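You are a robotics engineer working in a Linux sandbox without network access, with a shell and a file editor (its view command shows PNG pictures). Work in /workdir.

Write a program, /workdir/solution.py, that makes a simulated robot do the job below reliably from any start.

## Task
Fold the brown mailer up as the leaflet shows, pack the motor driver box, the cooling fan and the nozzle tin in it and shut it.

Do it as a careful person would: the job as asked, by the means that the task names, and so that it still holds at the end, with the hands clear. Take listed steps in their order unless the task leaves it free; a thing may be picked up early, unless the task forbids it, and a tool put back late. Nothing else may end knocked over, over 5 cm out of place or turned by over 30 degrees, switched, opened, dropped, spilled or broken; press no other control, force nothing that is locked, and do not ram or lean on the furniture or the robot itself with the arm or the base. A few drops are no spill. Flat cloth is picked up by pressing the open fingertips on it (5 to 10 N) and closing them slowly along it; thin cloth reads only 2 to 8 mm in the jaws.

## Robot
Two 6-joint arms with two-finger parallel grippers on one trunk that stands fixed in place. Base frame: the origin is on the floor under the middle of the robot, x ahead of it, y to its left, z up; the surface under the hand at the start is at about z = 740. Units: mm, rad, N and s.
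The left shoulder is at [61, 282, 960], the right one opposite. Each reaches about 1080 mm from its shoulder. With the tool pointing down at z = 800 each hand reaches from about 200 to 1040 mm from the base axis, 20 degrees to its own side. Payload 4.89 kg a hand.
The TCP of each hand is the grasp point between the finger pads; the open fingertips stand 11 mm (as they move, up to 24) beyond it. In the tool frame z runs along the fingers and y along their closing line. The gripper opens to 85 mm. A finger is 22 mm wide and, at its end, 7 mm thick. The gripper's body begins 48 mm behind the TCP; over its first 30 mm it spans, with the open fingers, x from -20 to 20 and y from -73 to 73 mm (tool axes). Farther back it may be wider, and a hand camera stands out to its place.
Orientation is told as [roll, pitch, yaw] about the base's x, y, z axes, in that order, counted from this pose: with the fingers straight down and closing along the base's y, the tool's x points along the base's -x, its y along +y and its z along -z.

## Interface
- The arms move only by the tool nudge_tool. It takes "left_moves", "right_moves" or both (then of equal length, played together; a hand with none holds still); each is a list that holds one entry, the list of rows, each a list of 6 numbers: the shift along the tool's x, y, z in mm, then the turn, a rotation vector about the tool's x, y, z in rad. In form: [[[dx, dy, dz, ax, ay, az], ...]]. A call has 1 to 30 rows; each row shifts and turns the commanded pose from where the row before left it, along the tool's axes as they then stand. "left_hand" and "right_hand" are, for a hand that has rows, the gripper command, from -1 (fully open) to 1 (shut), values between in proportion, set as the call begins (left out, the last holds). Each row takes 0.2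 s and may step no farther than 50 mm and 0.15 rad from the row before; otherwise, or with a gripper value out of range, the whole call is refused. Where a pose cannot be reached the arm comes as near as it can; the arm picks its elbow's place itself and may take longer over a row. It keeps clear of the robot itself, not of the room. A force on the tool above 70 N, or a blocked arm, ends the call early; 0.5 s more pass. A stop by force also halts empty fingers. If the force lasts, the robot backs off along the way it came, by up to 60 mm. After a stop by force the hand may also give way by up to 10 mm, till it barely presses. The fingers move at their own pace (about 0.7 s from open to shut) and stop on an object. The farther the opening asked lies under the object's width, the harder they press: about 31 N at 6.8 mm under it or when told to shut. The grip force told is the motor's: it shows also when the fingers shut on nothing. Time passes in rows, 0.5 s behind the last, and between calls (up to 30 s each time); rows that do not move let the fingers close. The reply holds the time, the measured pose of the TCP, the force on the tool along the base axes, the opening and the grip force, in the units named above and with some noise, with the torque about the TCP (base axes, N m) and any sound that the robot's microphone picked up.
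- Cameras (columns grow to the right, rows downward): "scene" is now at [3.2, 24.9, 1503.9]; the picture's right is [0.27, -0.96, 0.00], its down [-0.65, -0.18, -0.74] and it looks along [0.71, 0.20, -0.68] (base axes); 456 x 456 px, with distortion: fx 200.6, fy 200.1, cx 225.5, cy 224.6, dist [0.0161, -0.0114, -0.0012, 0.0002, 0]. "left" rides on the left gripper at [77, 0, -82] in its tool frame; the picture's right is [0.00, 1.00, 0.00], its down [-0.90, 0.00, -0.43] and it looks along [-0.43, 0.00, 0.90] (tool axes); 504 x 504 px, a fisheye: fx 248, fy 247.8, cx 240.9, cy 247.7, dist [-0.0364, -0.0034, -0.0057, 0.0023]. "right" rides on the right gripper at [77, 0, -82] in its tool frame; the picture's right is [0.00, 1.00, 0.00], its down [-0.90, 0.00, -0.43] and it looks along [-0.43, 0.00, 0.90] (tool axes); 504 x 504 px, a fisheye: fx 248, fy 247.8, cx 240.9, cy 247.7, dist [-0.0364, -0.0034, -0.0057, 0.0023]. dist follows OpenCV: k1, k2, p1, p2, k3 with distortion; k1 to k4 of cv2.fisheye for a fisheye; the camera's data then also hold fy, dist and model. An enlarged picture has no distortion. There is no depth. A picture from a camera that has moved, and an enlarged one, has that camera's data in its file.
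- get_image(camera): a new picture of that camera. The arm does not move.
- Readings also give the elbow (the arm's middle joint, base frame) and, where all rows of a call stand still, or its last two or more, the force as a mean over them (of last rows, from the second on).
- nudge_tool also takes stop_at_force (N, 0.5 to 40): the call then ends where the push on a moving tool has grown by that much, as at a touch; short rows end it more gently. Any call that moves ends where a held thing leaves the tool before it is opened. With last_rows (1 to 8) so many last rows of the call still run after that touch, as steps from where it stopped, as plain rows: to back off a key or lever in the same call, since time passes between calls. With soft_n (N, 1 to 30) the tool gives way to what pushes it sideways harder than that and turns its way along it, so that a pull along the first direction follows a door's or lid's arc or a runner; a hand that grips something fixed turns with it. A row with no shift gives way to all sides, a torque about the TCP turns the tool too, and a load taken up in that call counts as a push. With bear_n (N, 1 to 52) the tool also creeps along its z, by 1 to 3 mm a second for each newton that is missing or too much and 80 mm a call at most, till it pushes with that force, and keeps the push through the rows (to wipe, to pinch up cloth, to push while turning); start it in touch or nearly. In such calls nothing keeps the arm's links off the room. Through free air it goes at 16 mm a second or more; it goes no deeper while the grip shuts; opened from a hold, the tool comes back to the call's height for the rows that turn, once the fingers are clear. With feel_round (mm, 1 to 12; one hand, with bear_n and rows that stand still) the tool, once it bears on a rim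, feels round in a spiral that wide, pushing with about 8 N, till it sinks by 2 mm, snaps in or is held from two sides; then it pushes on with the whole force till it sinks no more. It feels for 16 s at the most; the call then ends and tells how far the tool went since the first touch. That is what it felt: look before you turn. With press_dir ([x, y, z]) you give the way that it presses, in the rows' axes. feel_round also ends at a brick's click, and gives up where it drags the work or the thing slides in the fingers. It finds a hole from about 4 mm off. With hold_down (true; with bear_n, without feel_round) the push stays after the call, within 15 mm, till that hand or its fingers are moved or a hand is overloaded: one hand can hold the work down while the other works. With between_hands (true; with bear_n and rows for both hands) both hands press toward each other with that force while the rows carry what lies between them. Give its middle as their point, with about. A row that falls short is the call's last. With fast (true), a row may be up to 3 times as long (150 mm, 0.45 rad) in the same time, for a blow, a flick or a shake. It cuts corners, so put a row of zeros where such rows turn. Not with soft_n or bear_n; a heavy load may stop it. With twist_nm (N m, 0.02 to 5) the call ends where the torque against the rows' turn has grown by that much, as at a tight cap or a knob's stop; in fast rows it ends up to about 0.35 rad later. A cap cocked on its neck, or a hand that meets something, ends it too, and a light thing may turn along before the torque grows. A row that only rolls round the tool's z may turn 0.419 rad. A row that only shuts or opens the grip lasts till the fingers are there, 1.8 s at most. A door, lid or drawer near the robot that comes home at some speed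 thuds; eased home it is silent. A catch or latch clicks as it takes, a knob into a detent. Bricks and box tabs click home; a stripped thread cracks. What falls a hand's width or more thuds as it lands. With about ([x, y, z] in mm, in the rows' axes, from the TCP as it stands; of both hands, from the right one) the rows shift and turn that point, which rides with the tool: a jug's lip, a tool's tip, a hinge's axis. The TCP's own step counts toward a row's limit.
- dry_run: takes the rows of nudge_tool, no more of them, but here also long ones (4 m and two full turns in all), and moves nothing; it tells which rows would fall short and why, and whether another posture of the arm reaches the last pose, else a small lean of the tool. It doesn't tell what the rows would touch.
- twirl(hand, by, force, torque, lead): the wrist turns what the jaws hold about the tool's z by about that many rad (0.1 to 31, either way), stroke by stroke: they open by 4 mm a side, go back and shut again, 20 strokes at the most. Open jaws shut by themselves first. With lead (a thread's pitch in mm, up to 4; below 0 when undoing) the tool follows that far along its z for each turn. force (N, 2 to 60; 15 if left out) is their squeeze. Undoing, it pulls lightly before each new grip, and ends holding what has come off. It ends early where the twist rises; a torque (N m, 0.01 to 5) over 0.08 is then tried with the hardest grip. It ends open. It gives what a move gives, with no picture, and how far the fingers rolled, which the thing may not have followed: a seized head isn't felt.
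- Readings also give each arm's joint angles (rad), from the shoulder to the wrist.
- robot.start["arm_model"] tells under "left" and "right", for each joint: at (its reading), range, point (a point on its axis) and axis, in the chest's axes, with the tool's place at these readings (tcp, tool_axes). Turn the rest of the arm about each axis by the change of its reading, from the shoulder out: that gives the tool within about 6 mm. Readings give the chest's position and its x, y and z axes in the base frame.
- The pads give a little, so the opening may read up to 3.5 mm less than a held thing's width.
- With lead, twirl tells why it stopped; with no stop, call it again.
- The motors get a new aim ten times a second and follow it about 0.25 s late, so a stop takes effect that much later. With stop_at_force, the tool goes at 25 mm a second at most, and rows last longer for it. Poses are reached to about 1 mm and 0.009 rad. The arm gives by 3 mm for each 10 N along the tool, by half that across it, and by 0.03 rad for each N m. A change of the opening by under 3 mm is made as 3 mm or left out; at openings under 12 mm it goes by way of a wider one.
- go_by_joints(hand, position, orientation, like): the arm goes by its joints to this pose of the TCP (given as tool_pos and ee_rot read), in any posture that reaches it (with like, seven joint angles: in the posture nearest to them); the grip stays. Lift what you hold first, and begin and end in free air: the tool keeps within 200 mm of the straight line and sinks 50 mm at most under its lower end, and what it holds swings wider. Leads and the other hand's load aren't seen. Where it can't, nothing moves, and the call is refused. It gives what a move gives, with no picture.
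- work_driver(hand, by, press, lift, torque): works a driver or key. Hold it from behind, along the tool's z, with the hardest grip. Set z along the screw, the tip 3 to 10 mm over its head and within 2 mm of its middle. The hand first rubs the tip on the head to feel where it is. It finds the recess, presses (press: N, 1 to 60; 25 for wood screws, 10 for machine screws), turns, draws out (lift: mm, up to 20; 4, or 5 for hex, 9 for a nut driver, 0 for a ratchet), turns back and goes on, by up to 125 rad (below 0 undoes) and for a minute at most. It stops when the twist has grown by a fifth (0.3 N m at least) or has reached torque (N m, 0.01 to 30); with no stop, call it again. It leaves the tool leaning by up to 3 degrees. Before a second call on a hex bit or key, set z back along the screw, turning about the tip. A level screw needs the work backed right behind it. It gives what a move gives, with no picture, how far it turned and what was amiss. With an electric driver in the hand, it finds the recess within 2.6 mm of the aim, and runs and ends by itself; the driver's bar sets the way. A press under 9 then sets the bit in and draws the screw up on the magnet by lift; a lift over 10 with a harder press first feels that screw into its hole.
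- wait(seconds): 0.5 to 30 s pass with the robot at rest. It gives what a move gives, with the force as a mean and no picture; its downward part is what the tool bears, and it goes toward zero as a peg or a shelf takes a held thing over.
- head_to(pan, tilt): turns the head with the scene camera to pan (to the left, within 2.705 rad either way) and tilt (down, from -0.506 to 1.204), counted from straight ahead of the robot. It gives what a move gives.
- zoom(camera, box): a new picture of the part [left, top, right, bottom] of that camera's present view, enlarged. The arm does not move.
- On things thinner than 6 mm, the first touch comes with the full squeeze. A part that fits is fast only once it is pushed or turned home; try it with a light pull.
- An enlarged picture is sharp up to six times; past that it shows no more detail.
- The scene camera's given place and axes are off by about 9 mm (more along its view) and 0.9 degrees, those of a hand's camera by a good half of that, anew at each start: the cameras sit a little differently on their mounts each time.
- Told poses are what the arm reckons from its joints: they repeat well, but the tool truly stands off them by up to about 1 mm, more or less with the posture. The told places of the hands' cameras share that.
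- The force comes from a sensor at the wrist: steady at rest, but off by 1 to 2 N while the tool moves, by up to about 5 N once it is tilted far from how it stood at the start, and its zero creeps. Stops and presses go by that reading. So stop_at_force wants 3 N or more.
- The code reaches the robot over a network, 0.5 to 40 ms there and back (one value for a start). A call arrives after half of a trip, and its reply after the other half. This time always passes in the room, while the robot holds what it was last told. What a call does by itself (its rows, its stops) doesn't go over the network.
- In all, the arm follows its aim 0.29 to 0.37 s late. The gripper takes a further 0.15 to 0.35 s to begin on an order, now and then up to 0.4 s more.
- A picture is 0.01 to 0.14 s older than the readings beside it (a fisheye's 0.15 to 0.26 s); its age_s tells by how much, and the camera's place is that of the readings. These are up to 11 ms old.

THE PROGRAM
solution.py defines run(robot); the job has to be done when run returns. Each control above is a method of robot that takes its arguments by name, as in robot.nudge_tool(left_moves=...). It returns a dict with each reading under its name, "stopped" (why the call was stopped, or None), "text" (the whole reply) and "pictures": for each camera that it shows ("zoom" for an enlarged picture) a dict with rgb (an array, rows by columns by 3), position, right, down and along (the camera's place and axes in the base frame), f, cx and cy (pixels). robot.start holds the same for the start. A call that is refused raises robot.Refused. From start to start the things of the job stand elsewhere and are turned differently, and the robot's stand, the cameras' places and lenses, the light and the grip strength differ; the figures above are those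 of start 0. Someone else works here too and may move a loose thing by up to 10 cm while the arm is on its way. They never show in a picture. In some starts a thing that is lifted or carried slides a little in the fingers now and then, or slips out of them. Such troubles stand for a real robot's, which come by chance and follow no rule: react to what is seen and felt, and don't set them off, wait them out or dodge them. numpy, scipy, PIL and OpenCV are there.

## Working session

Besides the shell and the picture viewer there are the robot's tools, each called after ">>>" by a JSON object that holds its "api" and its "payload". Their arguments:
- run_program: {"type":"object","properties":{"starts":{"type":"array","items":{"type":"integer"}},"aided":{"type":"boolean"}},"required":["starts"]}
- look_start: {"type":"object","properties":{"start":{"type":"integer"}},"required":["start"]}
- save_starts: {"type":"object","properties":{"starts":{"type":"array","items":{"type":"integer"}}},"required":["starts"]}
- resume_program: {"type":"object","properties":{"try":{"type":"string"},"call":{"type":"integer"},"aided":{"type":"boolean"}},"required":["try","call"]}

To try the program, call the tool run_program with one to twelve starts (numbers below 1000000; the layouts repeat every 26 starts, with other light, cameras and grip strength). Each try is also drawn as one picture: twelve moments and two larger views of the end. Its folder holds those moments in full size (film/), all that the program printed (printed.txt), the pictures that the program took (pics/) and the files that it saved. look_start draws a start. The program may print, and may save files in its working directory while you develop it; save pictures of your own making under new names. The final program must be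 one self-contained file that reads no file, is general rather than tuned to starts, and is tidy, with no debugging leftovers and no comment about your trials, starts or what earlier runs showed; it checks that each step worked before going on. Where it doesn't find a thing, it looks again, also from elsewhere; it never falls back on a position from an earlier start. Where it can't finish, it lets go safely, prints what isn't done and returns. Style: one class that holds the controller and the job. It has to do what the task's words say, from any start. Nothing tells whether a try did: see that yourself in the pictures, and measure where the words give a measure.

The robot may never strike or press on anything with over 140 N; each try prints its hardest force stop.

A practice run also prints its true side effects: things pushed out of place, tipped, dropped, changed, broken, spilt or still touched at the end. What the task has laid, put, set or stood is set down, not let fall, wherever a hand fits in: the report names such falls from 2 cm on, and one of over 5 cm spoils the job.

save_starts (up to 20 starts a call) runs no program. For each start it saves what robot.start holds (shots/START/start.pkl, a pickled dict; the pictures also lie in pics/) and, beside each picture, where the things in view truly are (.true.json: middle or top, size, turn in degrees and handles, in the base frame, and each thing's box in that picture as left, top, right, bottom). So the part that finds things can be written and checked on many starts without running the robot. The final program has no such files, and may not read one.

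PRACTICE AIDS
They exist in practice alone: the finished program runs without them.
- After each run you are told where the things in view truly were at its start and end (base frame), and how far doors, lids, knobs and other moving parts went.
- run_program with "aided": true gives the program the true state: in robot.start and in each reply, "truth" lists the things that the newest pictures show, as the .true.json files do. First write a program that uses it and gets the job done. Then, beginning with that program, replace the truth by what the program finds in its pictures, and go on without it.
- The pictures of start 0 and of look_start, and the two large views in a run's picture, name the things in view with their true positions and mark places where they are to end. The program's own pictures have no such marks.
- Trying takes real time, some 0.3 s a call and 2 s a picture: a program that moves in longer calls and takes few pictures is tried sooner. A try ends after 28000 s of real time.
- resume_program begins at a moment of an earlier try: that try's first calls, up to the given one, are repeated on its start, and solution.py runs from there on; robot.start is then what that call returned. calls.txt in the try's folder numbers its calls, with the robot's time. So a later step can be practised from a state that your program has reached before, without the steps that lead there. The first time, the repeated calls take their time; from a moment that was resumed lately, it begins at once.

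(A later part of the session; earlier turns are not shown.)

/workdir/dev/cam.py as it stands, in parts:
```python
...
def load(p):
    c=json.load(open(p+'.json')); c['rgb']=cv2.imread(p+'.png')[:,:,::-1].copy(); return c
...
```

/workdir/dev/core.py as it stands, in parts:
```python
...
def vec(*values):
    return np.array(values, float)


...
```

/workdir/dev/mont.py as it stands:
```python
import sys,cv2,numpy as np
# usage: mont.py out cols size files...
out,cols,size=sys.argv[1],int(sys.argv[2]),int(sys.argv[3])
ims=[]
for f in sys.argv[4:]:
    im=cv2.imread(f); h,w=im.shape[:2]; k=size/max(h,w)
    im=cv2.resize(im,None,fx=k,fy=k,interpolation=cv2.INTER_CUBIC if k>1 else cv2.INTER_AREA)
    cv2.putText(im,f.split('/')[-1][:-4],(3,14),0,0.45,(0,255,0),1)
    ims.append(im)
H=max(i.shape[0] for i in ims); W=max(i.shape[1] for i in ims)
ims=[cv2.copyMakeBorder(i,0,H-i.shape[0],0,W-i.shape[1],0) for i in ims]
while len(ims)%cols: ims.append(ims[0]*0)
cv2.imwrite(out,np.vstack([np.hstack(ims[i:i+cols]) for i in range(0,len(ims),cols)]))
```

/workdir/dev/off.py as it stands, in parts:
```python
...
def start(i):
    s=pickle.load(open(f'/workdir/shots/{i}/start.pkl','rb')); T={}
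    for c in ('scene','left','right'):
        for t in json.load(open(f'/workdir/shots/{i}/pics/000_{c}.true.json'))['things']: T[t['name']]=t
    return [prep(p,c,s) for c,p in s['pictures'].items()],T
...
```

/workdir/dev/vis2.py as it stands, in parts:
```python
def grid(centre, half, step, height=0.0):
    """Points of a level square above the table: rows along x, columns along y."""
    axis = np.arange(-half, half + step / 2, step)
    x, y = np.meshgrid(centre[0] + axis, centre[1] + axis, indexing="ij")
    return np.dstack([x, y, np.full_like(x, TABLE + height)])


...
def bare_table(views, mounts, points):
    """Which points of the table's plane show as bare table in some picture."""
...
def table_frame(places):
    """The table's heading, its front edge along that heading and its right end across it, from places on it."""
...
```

```bash
cd /workdir && head -42 runs/046_start26/printed.txt | cut -c1-200; ls runs/046_start26/pics | tail -30
```

```text
loc #5 n405 err[ 2.3 -0.9 -0.3] 
loc #12 n375 err[ 2.1 -1.1 -0.2] lfe=90(-4)
loc #19 n428 err[ 1.9 -1.3 -0.4] lbe=89(+1)
loc #32 n386 err[ 2.2 -1.2 -0.3] li=22(-1)
w26 #41 t442 tip[80.8 27.3 21.6] F[ 0.2 -0.9  4.6] w26/3 off[-3.2 -1.8 -0.4] back=88 lbe=90 lfe=90 li=135 lo=90 lt=24 rbe=90 ri=86 ro=90 rt=93 rw=21
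pinched #42 t445 tip[84.8 26.8 20.4] F[-0.4 -0.8  2.3] w9/19 off[ 1.1 -2.4 -0.3] tilt1 li=121 lt=58
loc #47 n217 err[ 2.2 -2.5 -0.4] 
foot #49 t453 tip[-78.7 -15.1  12.3] F[ 7.1 -0.8  0.8] w0/20 off[-0.8 -2.7 -1. ] front=91 lid=-25 rfe=90
  jaws #49 t453 tip[86.2 27.5 20.5] F[6.5 1.2 1.3] w9/19 off[-0.8 -2.7 -1. ] 
  >> 54 heard: click, click
28 #54 t463 tip[81.7 18.2 71.5] F[-0.4 -4.8 26.4] w0/19 off[-1.3 -2.8 -1. ] li=93 lt=88
foot #56 t465 tip[-80.8 -13.9   7.7] F[ 7.2 -0.4  3.8] w0/20 off[-2.7 -4.  -2.6] li=86 lt=95
50 #57 t468 tip[82.2 18.9 70.5] F[  3.7 -11.2  50.9] w0/20 off[-3.  -4.  -2.5] 
free #58 t470 tip[81.7 19.1 70.4] F[  2.2 -10.8  50.4] w0/20 off[-2.7 -4.  -2.6] 
locked #59 t472 tip[81.6 19.3 70.4] F[ 1.6 -9.6 50.1] w0/20 off[-2.8 -4.  -2.5] 
loc #66 n586 err[ 2.1 -1.4 -0.4] lid=-25(+1)
motor driver box 0.88 #74 t489 err[1.9 0.6] -1 z748
motor driver box 0.87 #77 t493 err[1.9 0.6] -1 z748
loc #85 n438 err[ 2.2 -1.2 -0.3] 
set 1.1 stopped in row 9 (left hand): the force on the tool changed  #90 t510 tip[13.5  3.6  9. ] F[-0.1  0.4  1.3] w49/26 off[ 2.1 -1.1 -0.3] 
opened motor driver box #91 t512 tip[13.7  3.5 11.3] F[-0.   0.   0.9] w55/0 err[ 1.4 -0.5] -0 z751
pushed #93 t518 tip[ 0.1  3.1 12. ] F[0.4 0.6 0.7] w0/21 err[ 3.3 -1.5] 2 z751
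cooling fan 0.84 #99 t524 err[ 1.  -0.6] -4 z748
cooling fan 0.85 #102 t527 err[ 1.  -0.6] -4 z748
loc #110 n309 err[ 1.8 -1.6 -0.5] 
set -2.0 stopped in row 9 (right hand): the force on the tool changed #115 t544 tip[19.7 29.4  9.1] F[-0.3  0.4  1. ] w51/22 off[ 1.8 -1.5 -0.4] 
opened cooling fan #116 t546 tip[19.5 29.  11.3] F[-0.3  0.6  0.3] w56/0 err[-2.3 -0.2] -0 z751
nozzle tin 0.97 #122 t552 err[ 1.3 -2.5] -35 z748
nozzle tin 0.94 #125 t555 err[ 2.3 -2.4] -35 z748
loc #133 n335 err[ 1.9 -1.4 -0.5] 
set -0.0 stopped in row 9 (right hand): the force on the tool changed #138 t571 tip[ 19.1 -24.3   9.7] F[-1.   0.4  1.1] w45/26 off[ 1.8 -1.5 -0.4] 
opened nozzle tin #139 t573 tip[ 19.1 -24.3  11.6] F[-0.5  0.5  0.5] w50/0 err[-0.5 -1.2] -20 z751
loc #148 n578 err[ 2.1 -1.1 -0.7] lid=-25(+1)
tuck pinched #156 t597 tip[ 39.4 114.3 192.8] F[1.4 0.1 1.4] w3/22 off[ 1.9 -0.4 -0.4] back=89
tuck bent #157 t600 tip[ 40.6  75.6 174.1] F[-2.5 -3.1  3.6] w3/22 off[ 2.2 -0.5 -0.6] lid=-22 tuck=109
lid bent #158 t603 tip[ 40.1 -34.5 163.6] F[-6.3  1.6  1.9] w3/22 off[ 2.5 -1.3 -0.8] back=91 lid=34 rw=16 tuck=48
tuck rest #161 t608 off[ 2.6 -1.2 -0.7] lid=-2 tuck=55
loc #165 n332 err[ 2.1 -1.3 -0.7] rw=16(+3) lid=-2(+2) tuck=55(+2)
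wing pinched #169 t621 tip[105.2  48.1 130.5] F[-0.1 -1.1  0.4] w3/21 off[ 2.2 -0.9 -0.6] 
wing bent #170 t625 tip[ 67.1  29.5 134.9] F[4.7 1.6 0. ] w3/22 off[ 6.1 -4.2  0.7] tilt2 lt=93 rw=114 tuck=53
wing free #173 t630 off[ 8.4 -4.5  1.4] rw=58
wing 90 #174 t634 tip[ 80.4  51.4 138. ] F[ 3.  -0.4  2. ] w36/0 off[7.2 0.3 4.9] lid=4 rw=107
448_left.json
448_left.png
449_right.json
449_right.png
467_zoom.json
467_zoom.png
468_left.json
468_left.png
469_right.json
469_right.png
487_zoom.json
487_zoom.png
488_left.json
488_left.png
489_right.json
489_right.png
496_zoom.json
496_zoom.png
498_zoom.json
498_zoom.png
501_zoom.json
501_zoom.png
512_zoom.json
512_zoom.png
513_left.json
513_left.png
514_right.json
514_right.png
515_zoom.json
515_zoom.png
```

View /workdir/runs/046_start26/film.png

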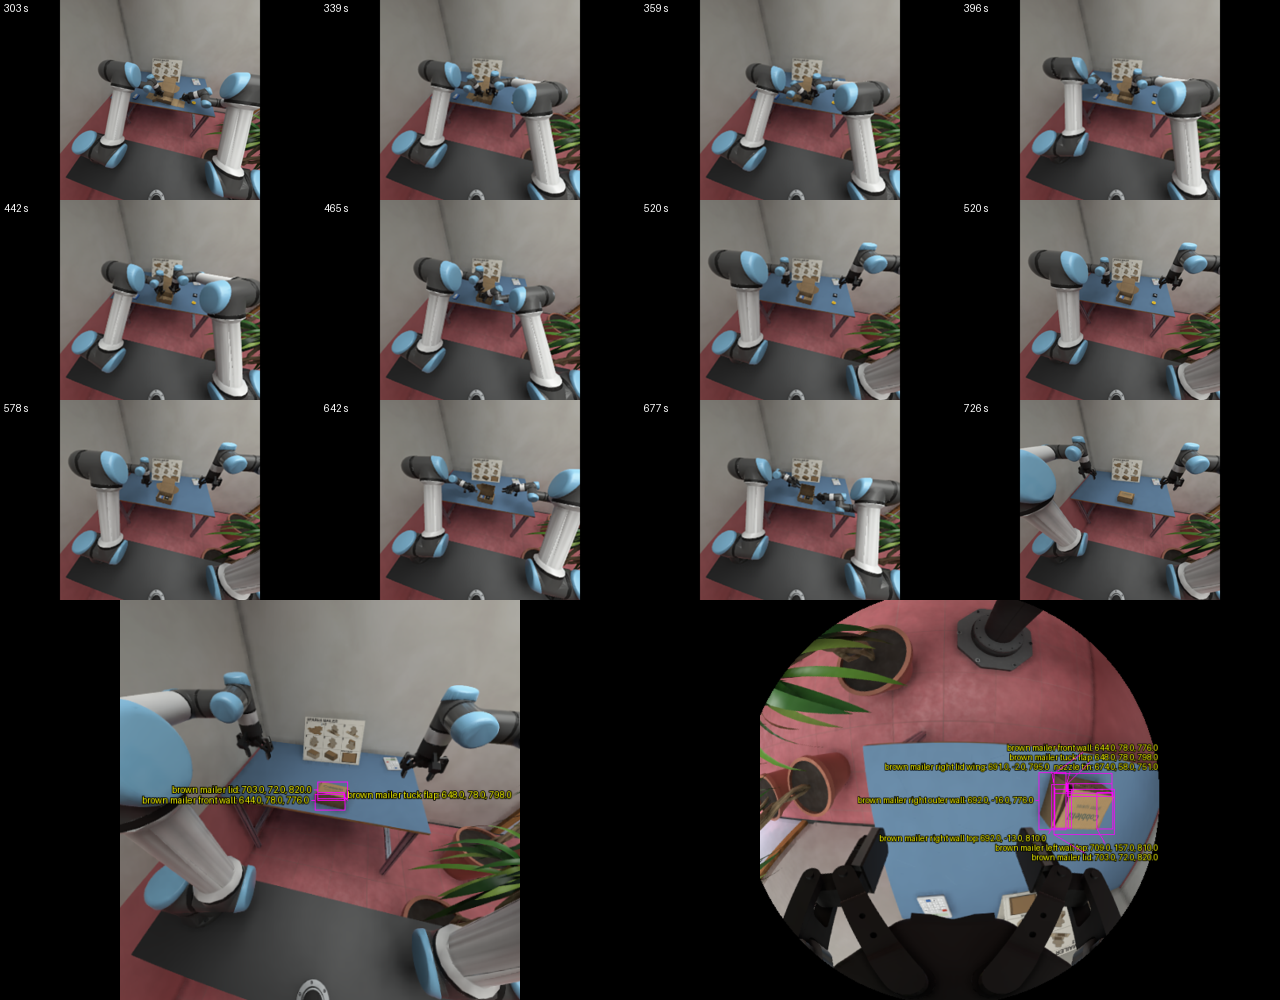

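```bash
cd /workdir && ls runs/046_start26/pics | grep zoom.png | tr '\n' ' '; cd runs/046_start26/pics; python3 /workdir/dev/mont.py /tmp/m.png 3 420 $(ls *zoom.png | tail -12 | sed -n '1p;2p;9p;10p;12p') $(ls *zoom.png | tail -14 | head -1)
```

```text
278_zoom.png 285_zoom.png 293_zoom.png 307_zoom.png 323_zoom.png 343_zoom.png 349_zoom.png 350_zoom.png 363_zoom.png 377_zoom.png 389_zoom.png 401_zoom.png 413_zoom.png 424_zoom.png 429_zoom.png 447_zoom.png 467_zoom.png 487_zoom.png 496_zoom.png 498_zoom.png 501_zoom.png 512_zoom.png 515_zoom.png 
```

View /tmp/m.png

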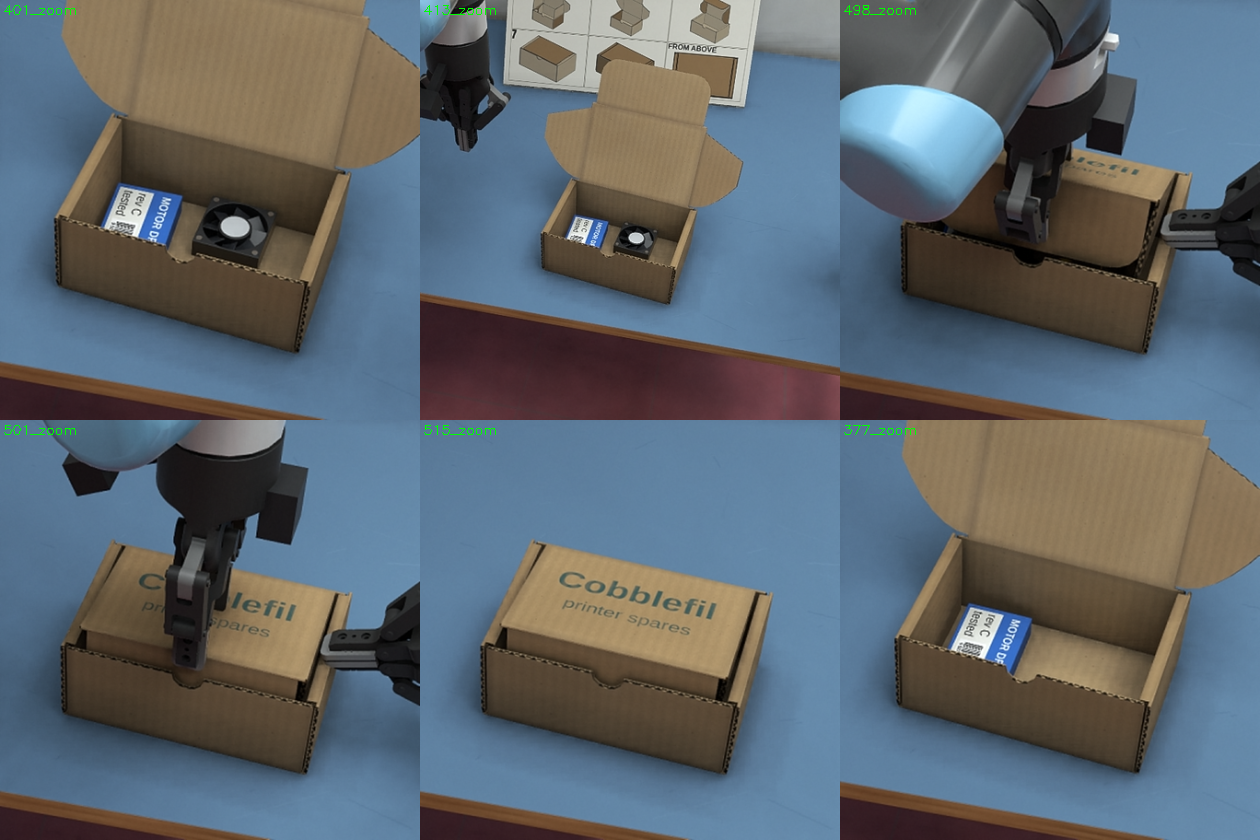

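```bash
cd /workdir
cat runs/041_start13/printed.txt | cut -c1-200 | head; cat /tmp/fp.py; python3 - <<'E'
import json,glob
for s in range(26):
    try:
        T={}
        for f in glob.glob(f'/workdir/shots/{s}/**/*.true.json',recursive=True):
            d=json.load(open(f)); d=d if isinstance(d,list) else d.get('things',d)
            for t in d: T[t['name']]=t
        m=T['brown mailer']; print(s,[round(x) for x in m['centre'][:2]],m['yaw'],{k.split()[-1][:3]:[round(x) for x in T[k]['centre'][:2]] for k in ('motor driver box','cooling fan','nozzle tin') if k in T})
    except Exception as e: print(s,'?',e)
E
```

```text
motor driver box [333. 689. 748.] [333.0, 689.0, 748.0]
cooling fan [798. 209. 748.] [798.0, 209.0, 748.0]
nozzle tin [639. 251. 748.] [639.0, 251.0, 748.0]
import sys
exec(open('/workdir/dev/geo.py').read()); exec(open('/workdir/dev/fold.py').read()); exec(open('/workdir/dev/lid.py').read())
class F2(Fake):
    def __init__(s): super().__init__(); s.poses=[]; s.el={}; s.tag='start'
    def nudge_tool(s,**a):
        for h in s.A:
            if h+'_moves' not in a: continue
            p,R=s.P[h]; q=s.q[h]; w=(1-a[h+'_hand'])*42.5 if h+'_hand' in a else s.r[h+'_gripper_width']
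            for r in a[h+'_moves'][0]:
                p=p+R@vec(*r[:3]); R=R@Rotation.from_rotvec(r[3:]).as_matrix(); s.poses.append((p,R,int(min(85,w))))
                q,ok=s.A[h].ik(p,R,q); k=(s.n+1,h[0]); s.el[k]=min(s.el.get(k,999),np.degrees(q[3]) if ok else 0)
        return super().nudge_tool(**a)
class J(Shutting):
    def log(s,tag,*a): s.tags[s.robot.n]=tag
    def snap(s,**k): pass
    def locate(s): s.angles={}
def sim(x,y,yaw):
    j=J(F2()); j.tags={}; j.origin=vec(x,y,TABLE); j.yaw=yaw
    j.move({'left':j.path(-1,[((0,0,100),attitude())]),'right':[(vec(600,-350,1000),DOWN)]})
    j.build(); j.let_go(-1,80); j.go(-1,[((220,0,150),attitude())]); j.go(1,[((220,0,150),attitude())])
    j.brace(-1); j.go(1,[((200,120,250),attitude(0,30,30))]); j.crease_tuck(1); j.lid=0
    j.go(1,[((210,40,220),attitude(0,60,10))]); j.fold_wing(1)
    j.let_go(-1,60); j.go(-1,[((220,60,200),attitude(0,50,10))]); j.go(1,[((150,-15,130),attitude(0,60,0))]); j.brace(1)
    j.fold_wing(-1); j.go(-1,[((190,40,260),attitude(30,50,20)),((80,40,300),attitude(70,10,0))]); j.shut_lid(-1)
    nxt=lambda n:next((j.tags[k] for k in sorted(j.tags) if k>=n),'')
    print((x,y,yaw),[(f'{k[1]}{k[0]}:{nxt(k[0])}',round(v)) for k,v in sorted(j.robot.el.items(),key=lambda t:t[1])[:6]])
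    return j
if len(sys.argv)>1:
    for a in sys.argv[1:]: sim(*map(float,a.split(',')))
else:
    j=sim(715,10,-98)
    im=np.full((500,700,3),255,np.uint8)
    for lim,col in ((45,(200,200,255)),(24,(0,0,255))):
      for p,R,w in j.robot.poses:
        P=np.concatenate(list(cloud(w).values()))@R.T+p-j.origin; P=P[P[:,2]<lim]@spin(j.yaw)
        for u,v,_ in P[::3]: cv2.circle(im,(int(350+u/2),int(300-v/2)),3,col,-1)
    for n,pn in PANELS.items(): cv2.polylines(im,[np.int32([(350+u/2,300-v/2) for u,v in pn[3]])],1,(0,80,120))
    for k in range(-600,601,100): cv2.line(im,(350+k//2,0),(350+k//2,500),(200,200,200)); cv2.line(im,(0,300+k//2),(700,300+k//2),(200,200,200))
    cv2.imwrite('/tmp/a.png',im)
0 [716, 123] -93.0 {'box': [703, 449], 'fan': [962, -162], 'tin': [701, -158]}
1 [769, 45] -61.0 {'box': [794, 341], 'fan': [801, -265], 'tin': [719, -225]}
2 [812, -27] 9.0 {'box': [702, 326], 'fan': [738, -316], 'tin': [649, -181]}
3 [714, 204] -44.0 {'box': [699, 542], 'fan': [660, -30], 'tin': [636, -168]}
4 [706, 23] -100.0 {'box': [717, 391], 'fan': [757, -275], 'tin': [921, -249]}
5 [739, 32] -87.0 {'box': [756, 411], 'fan': [908, -200], 'tin': [820, -271]}
6 [735, -69] -79.0 {'box': [799, 282], 'fan': [895, -328], 'tin': [665, -276]}
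7 [744, 43] -93.0 {'box': [900, 248], 'fan': [982, -141], 'tin': [754, -243]}
8 [762, -5] -56.0 {'box': [789, 281], 'fan': [743, -359], 'tin': [703, -251]}
9 [775, 57] -126.0 {'box': [671, 286], 'fan': [682, -228], 'tin': [803, -251]}
10 [749, 73] -71.0 {'box': [788, 350], 'fan': [833, -198], 'tin': [688, -224]}
11 [772, 6] -122.0 {'box': [759, 258], 'fan': [976, -271], 'tin': [790, -313]}
12 [754, -52] -104.0 {'box': [905, 215], 'fan': [868, -295], 'tin': [631, -209]}
13 [582, 508] -56.0 {'box': [333, 689], 'fan': [798, 209], 'tin': [639, 251]}
14 [724, 23] -99.0 {'box': [842, 328], 'fan': [792, -296], 'tin': [840, -210]}
15 [759, 183] -60.0 {'box': [756, 425], 'fan': [877, -85], 'tin': [832, -195]}
16 [818, -38] 20.0 {'box': [736, 377], 'fan': [806, -303], 'tin': [712, -386]}
17 [743, 5] -71.0 {'box': [710, 353], 'fan': [829, -298], 'tin': [749, -373]}
18 [741, 125] -113.0 {'box': [648, 336], 'fan': [840, -122], 'tin': [648, -306]}
19 [748, -1] -113.0 {'box': [669, 342], 'fan': [796, -321], 'tin': [681, -328]}
20 [758, 145] -61.0 {'box': [722, 431], 'fan': [692, -230], 'tin': [806, -238]}
21 [762, -48] -108.0 {'box': [699, 229], 'fan': [792, -354], 'tin': [682, -405]}
22 [708, -41] -89.0 {'box': [861, 219], 'fan': [755, -345], 'tin': [947, -241]}
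23 [743, 206] -119.0 {'box': [726, 446], 'fan': [903, -176], 'tin': [653, -95]}
24 [747, 87] -124.0 {'box': [731, 436], 'fan': [878, -277], 'tin': [783, -207]}
25 [762, 261] -118.0 {'box': [703, 499], 'fan': [790, -263], 'tin': [684, -69]}
```

```bash
cd /workdir && python3 - <<'E'
import pickle,sys
exec(open('dev/geo.py').read())
for f in ('vis','vis2'): exec(open(f'dev/{f}.py').read())
d=pickle.load(open('runs/041_start13/views.pkl','rb'))
print(type(d), len(d))
views=d if isinstance(d,list) else d['views']
print([ (v.get('camera'),v['position'].round() if hasattr(v['position'],'round') else v['position']) for v in views][:12])
st=pickle.load(open('shots/13/start.pkl','rb')); print({k:v for k,v in st.items() if k in('left_tool_pos','right_tool_pos','chest position','chest axes','head pan, tilt','left_ee_rot','right_ee_rot')})
M={c:np.zeros(6) for c in ('scene','left','right')}
for v in views: v['rgb']=v['rgb'].astype(np.float32); v.setdefault('frame',np.eye(3))
spots=grid(vec(582,508,740),800,5); bare=bare_table(views,M,spots); print(table_frame(spots[bare>0][:,:2]))
im=np.uint8(bare*200)[::-1,::-1].copy(); im=cv2.cvtColor(im,cv2.COLOR_GRAY2BGR)
P=lambda x,y:(int(160-(y-508)/5),int(160-(x-582)/5))
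for p in ((0,0),(60,420),(60,-420),(582,508),(333,689),(798,209),(639,251)): cv2.circle(im,P(*p),3,(0,0,255),-1)
cv2.circle(im,P(60,-420),int(800/5),(0,255,0)); cv2.circle(im,P(60,420),int(750/5),(255,0,0))
cv2.imwrite('/tmp/a.png',cv2.resize(im,None,fx=2,fy=2))
E
```

```text
<class 'list'> 15
[('scene', array([ -13.,   51., 1498.])), ('scene', array([ -13.,   51., 1498.])), ('scene', array([ -13.,   51., 1498.])), ('left', array([ 568.,  590., 1073.])), ('left', array([ 529.,  524., 1074.])), ('left', array([ 568.,  457., 1074.])), ('left', array([276., 688., 933.])), ('left', array([256., 688., 883.])), ('right', array([ 420.,  339., 1072.])), ('right', array([ 381.,  273., 1072.])), ('right', array([ 420.,  206., 1072.])), ('right', array([ 579.,  201., 1071.]))]
{'left_tool_pos': [403.6, 589.2, 1017.0], 'left_ee_rot': [0.002, -0.002, 0.0], 'right_tool_pos': [559.5, 34.4, 989.3], 'right_ee_rot': [0.0, 0.0, 0.0], 'chest position': [-0.0, -0.1, 959.9], 'chest axes': [[1.0, -0.0002, 0.0], [0.0002, 1.0, 0.0], [0.0, 0.0, 1.0]], 'head pan, tilt': [0.606, 0.81]}
(np.float64(45.0), np.float64(565.0), np.float64(-680.0))
```

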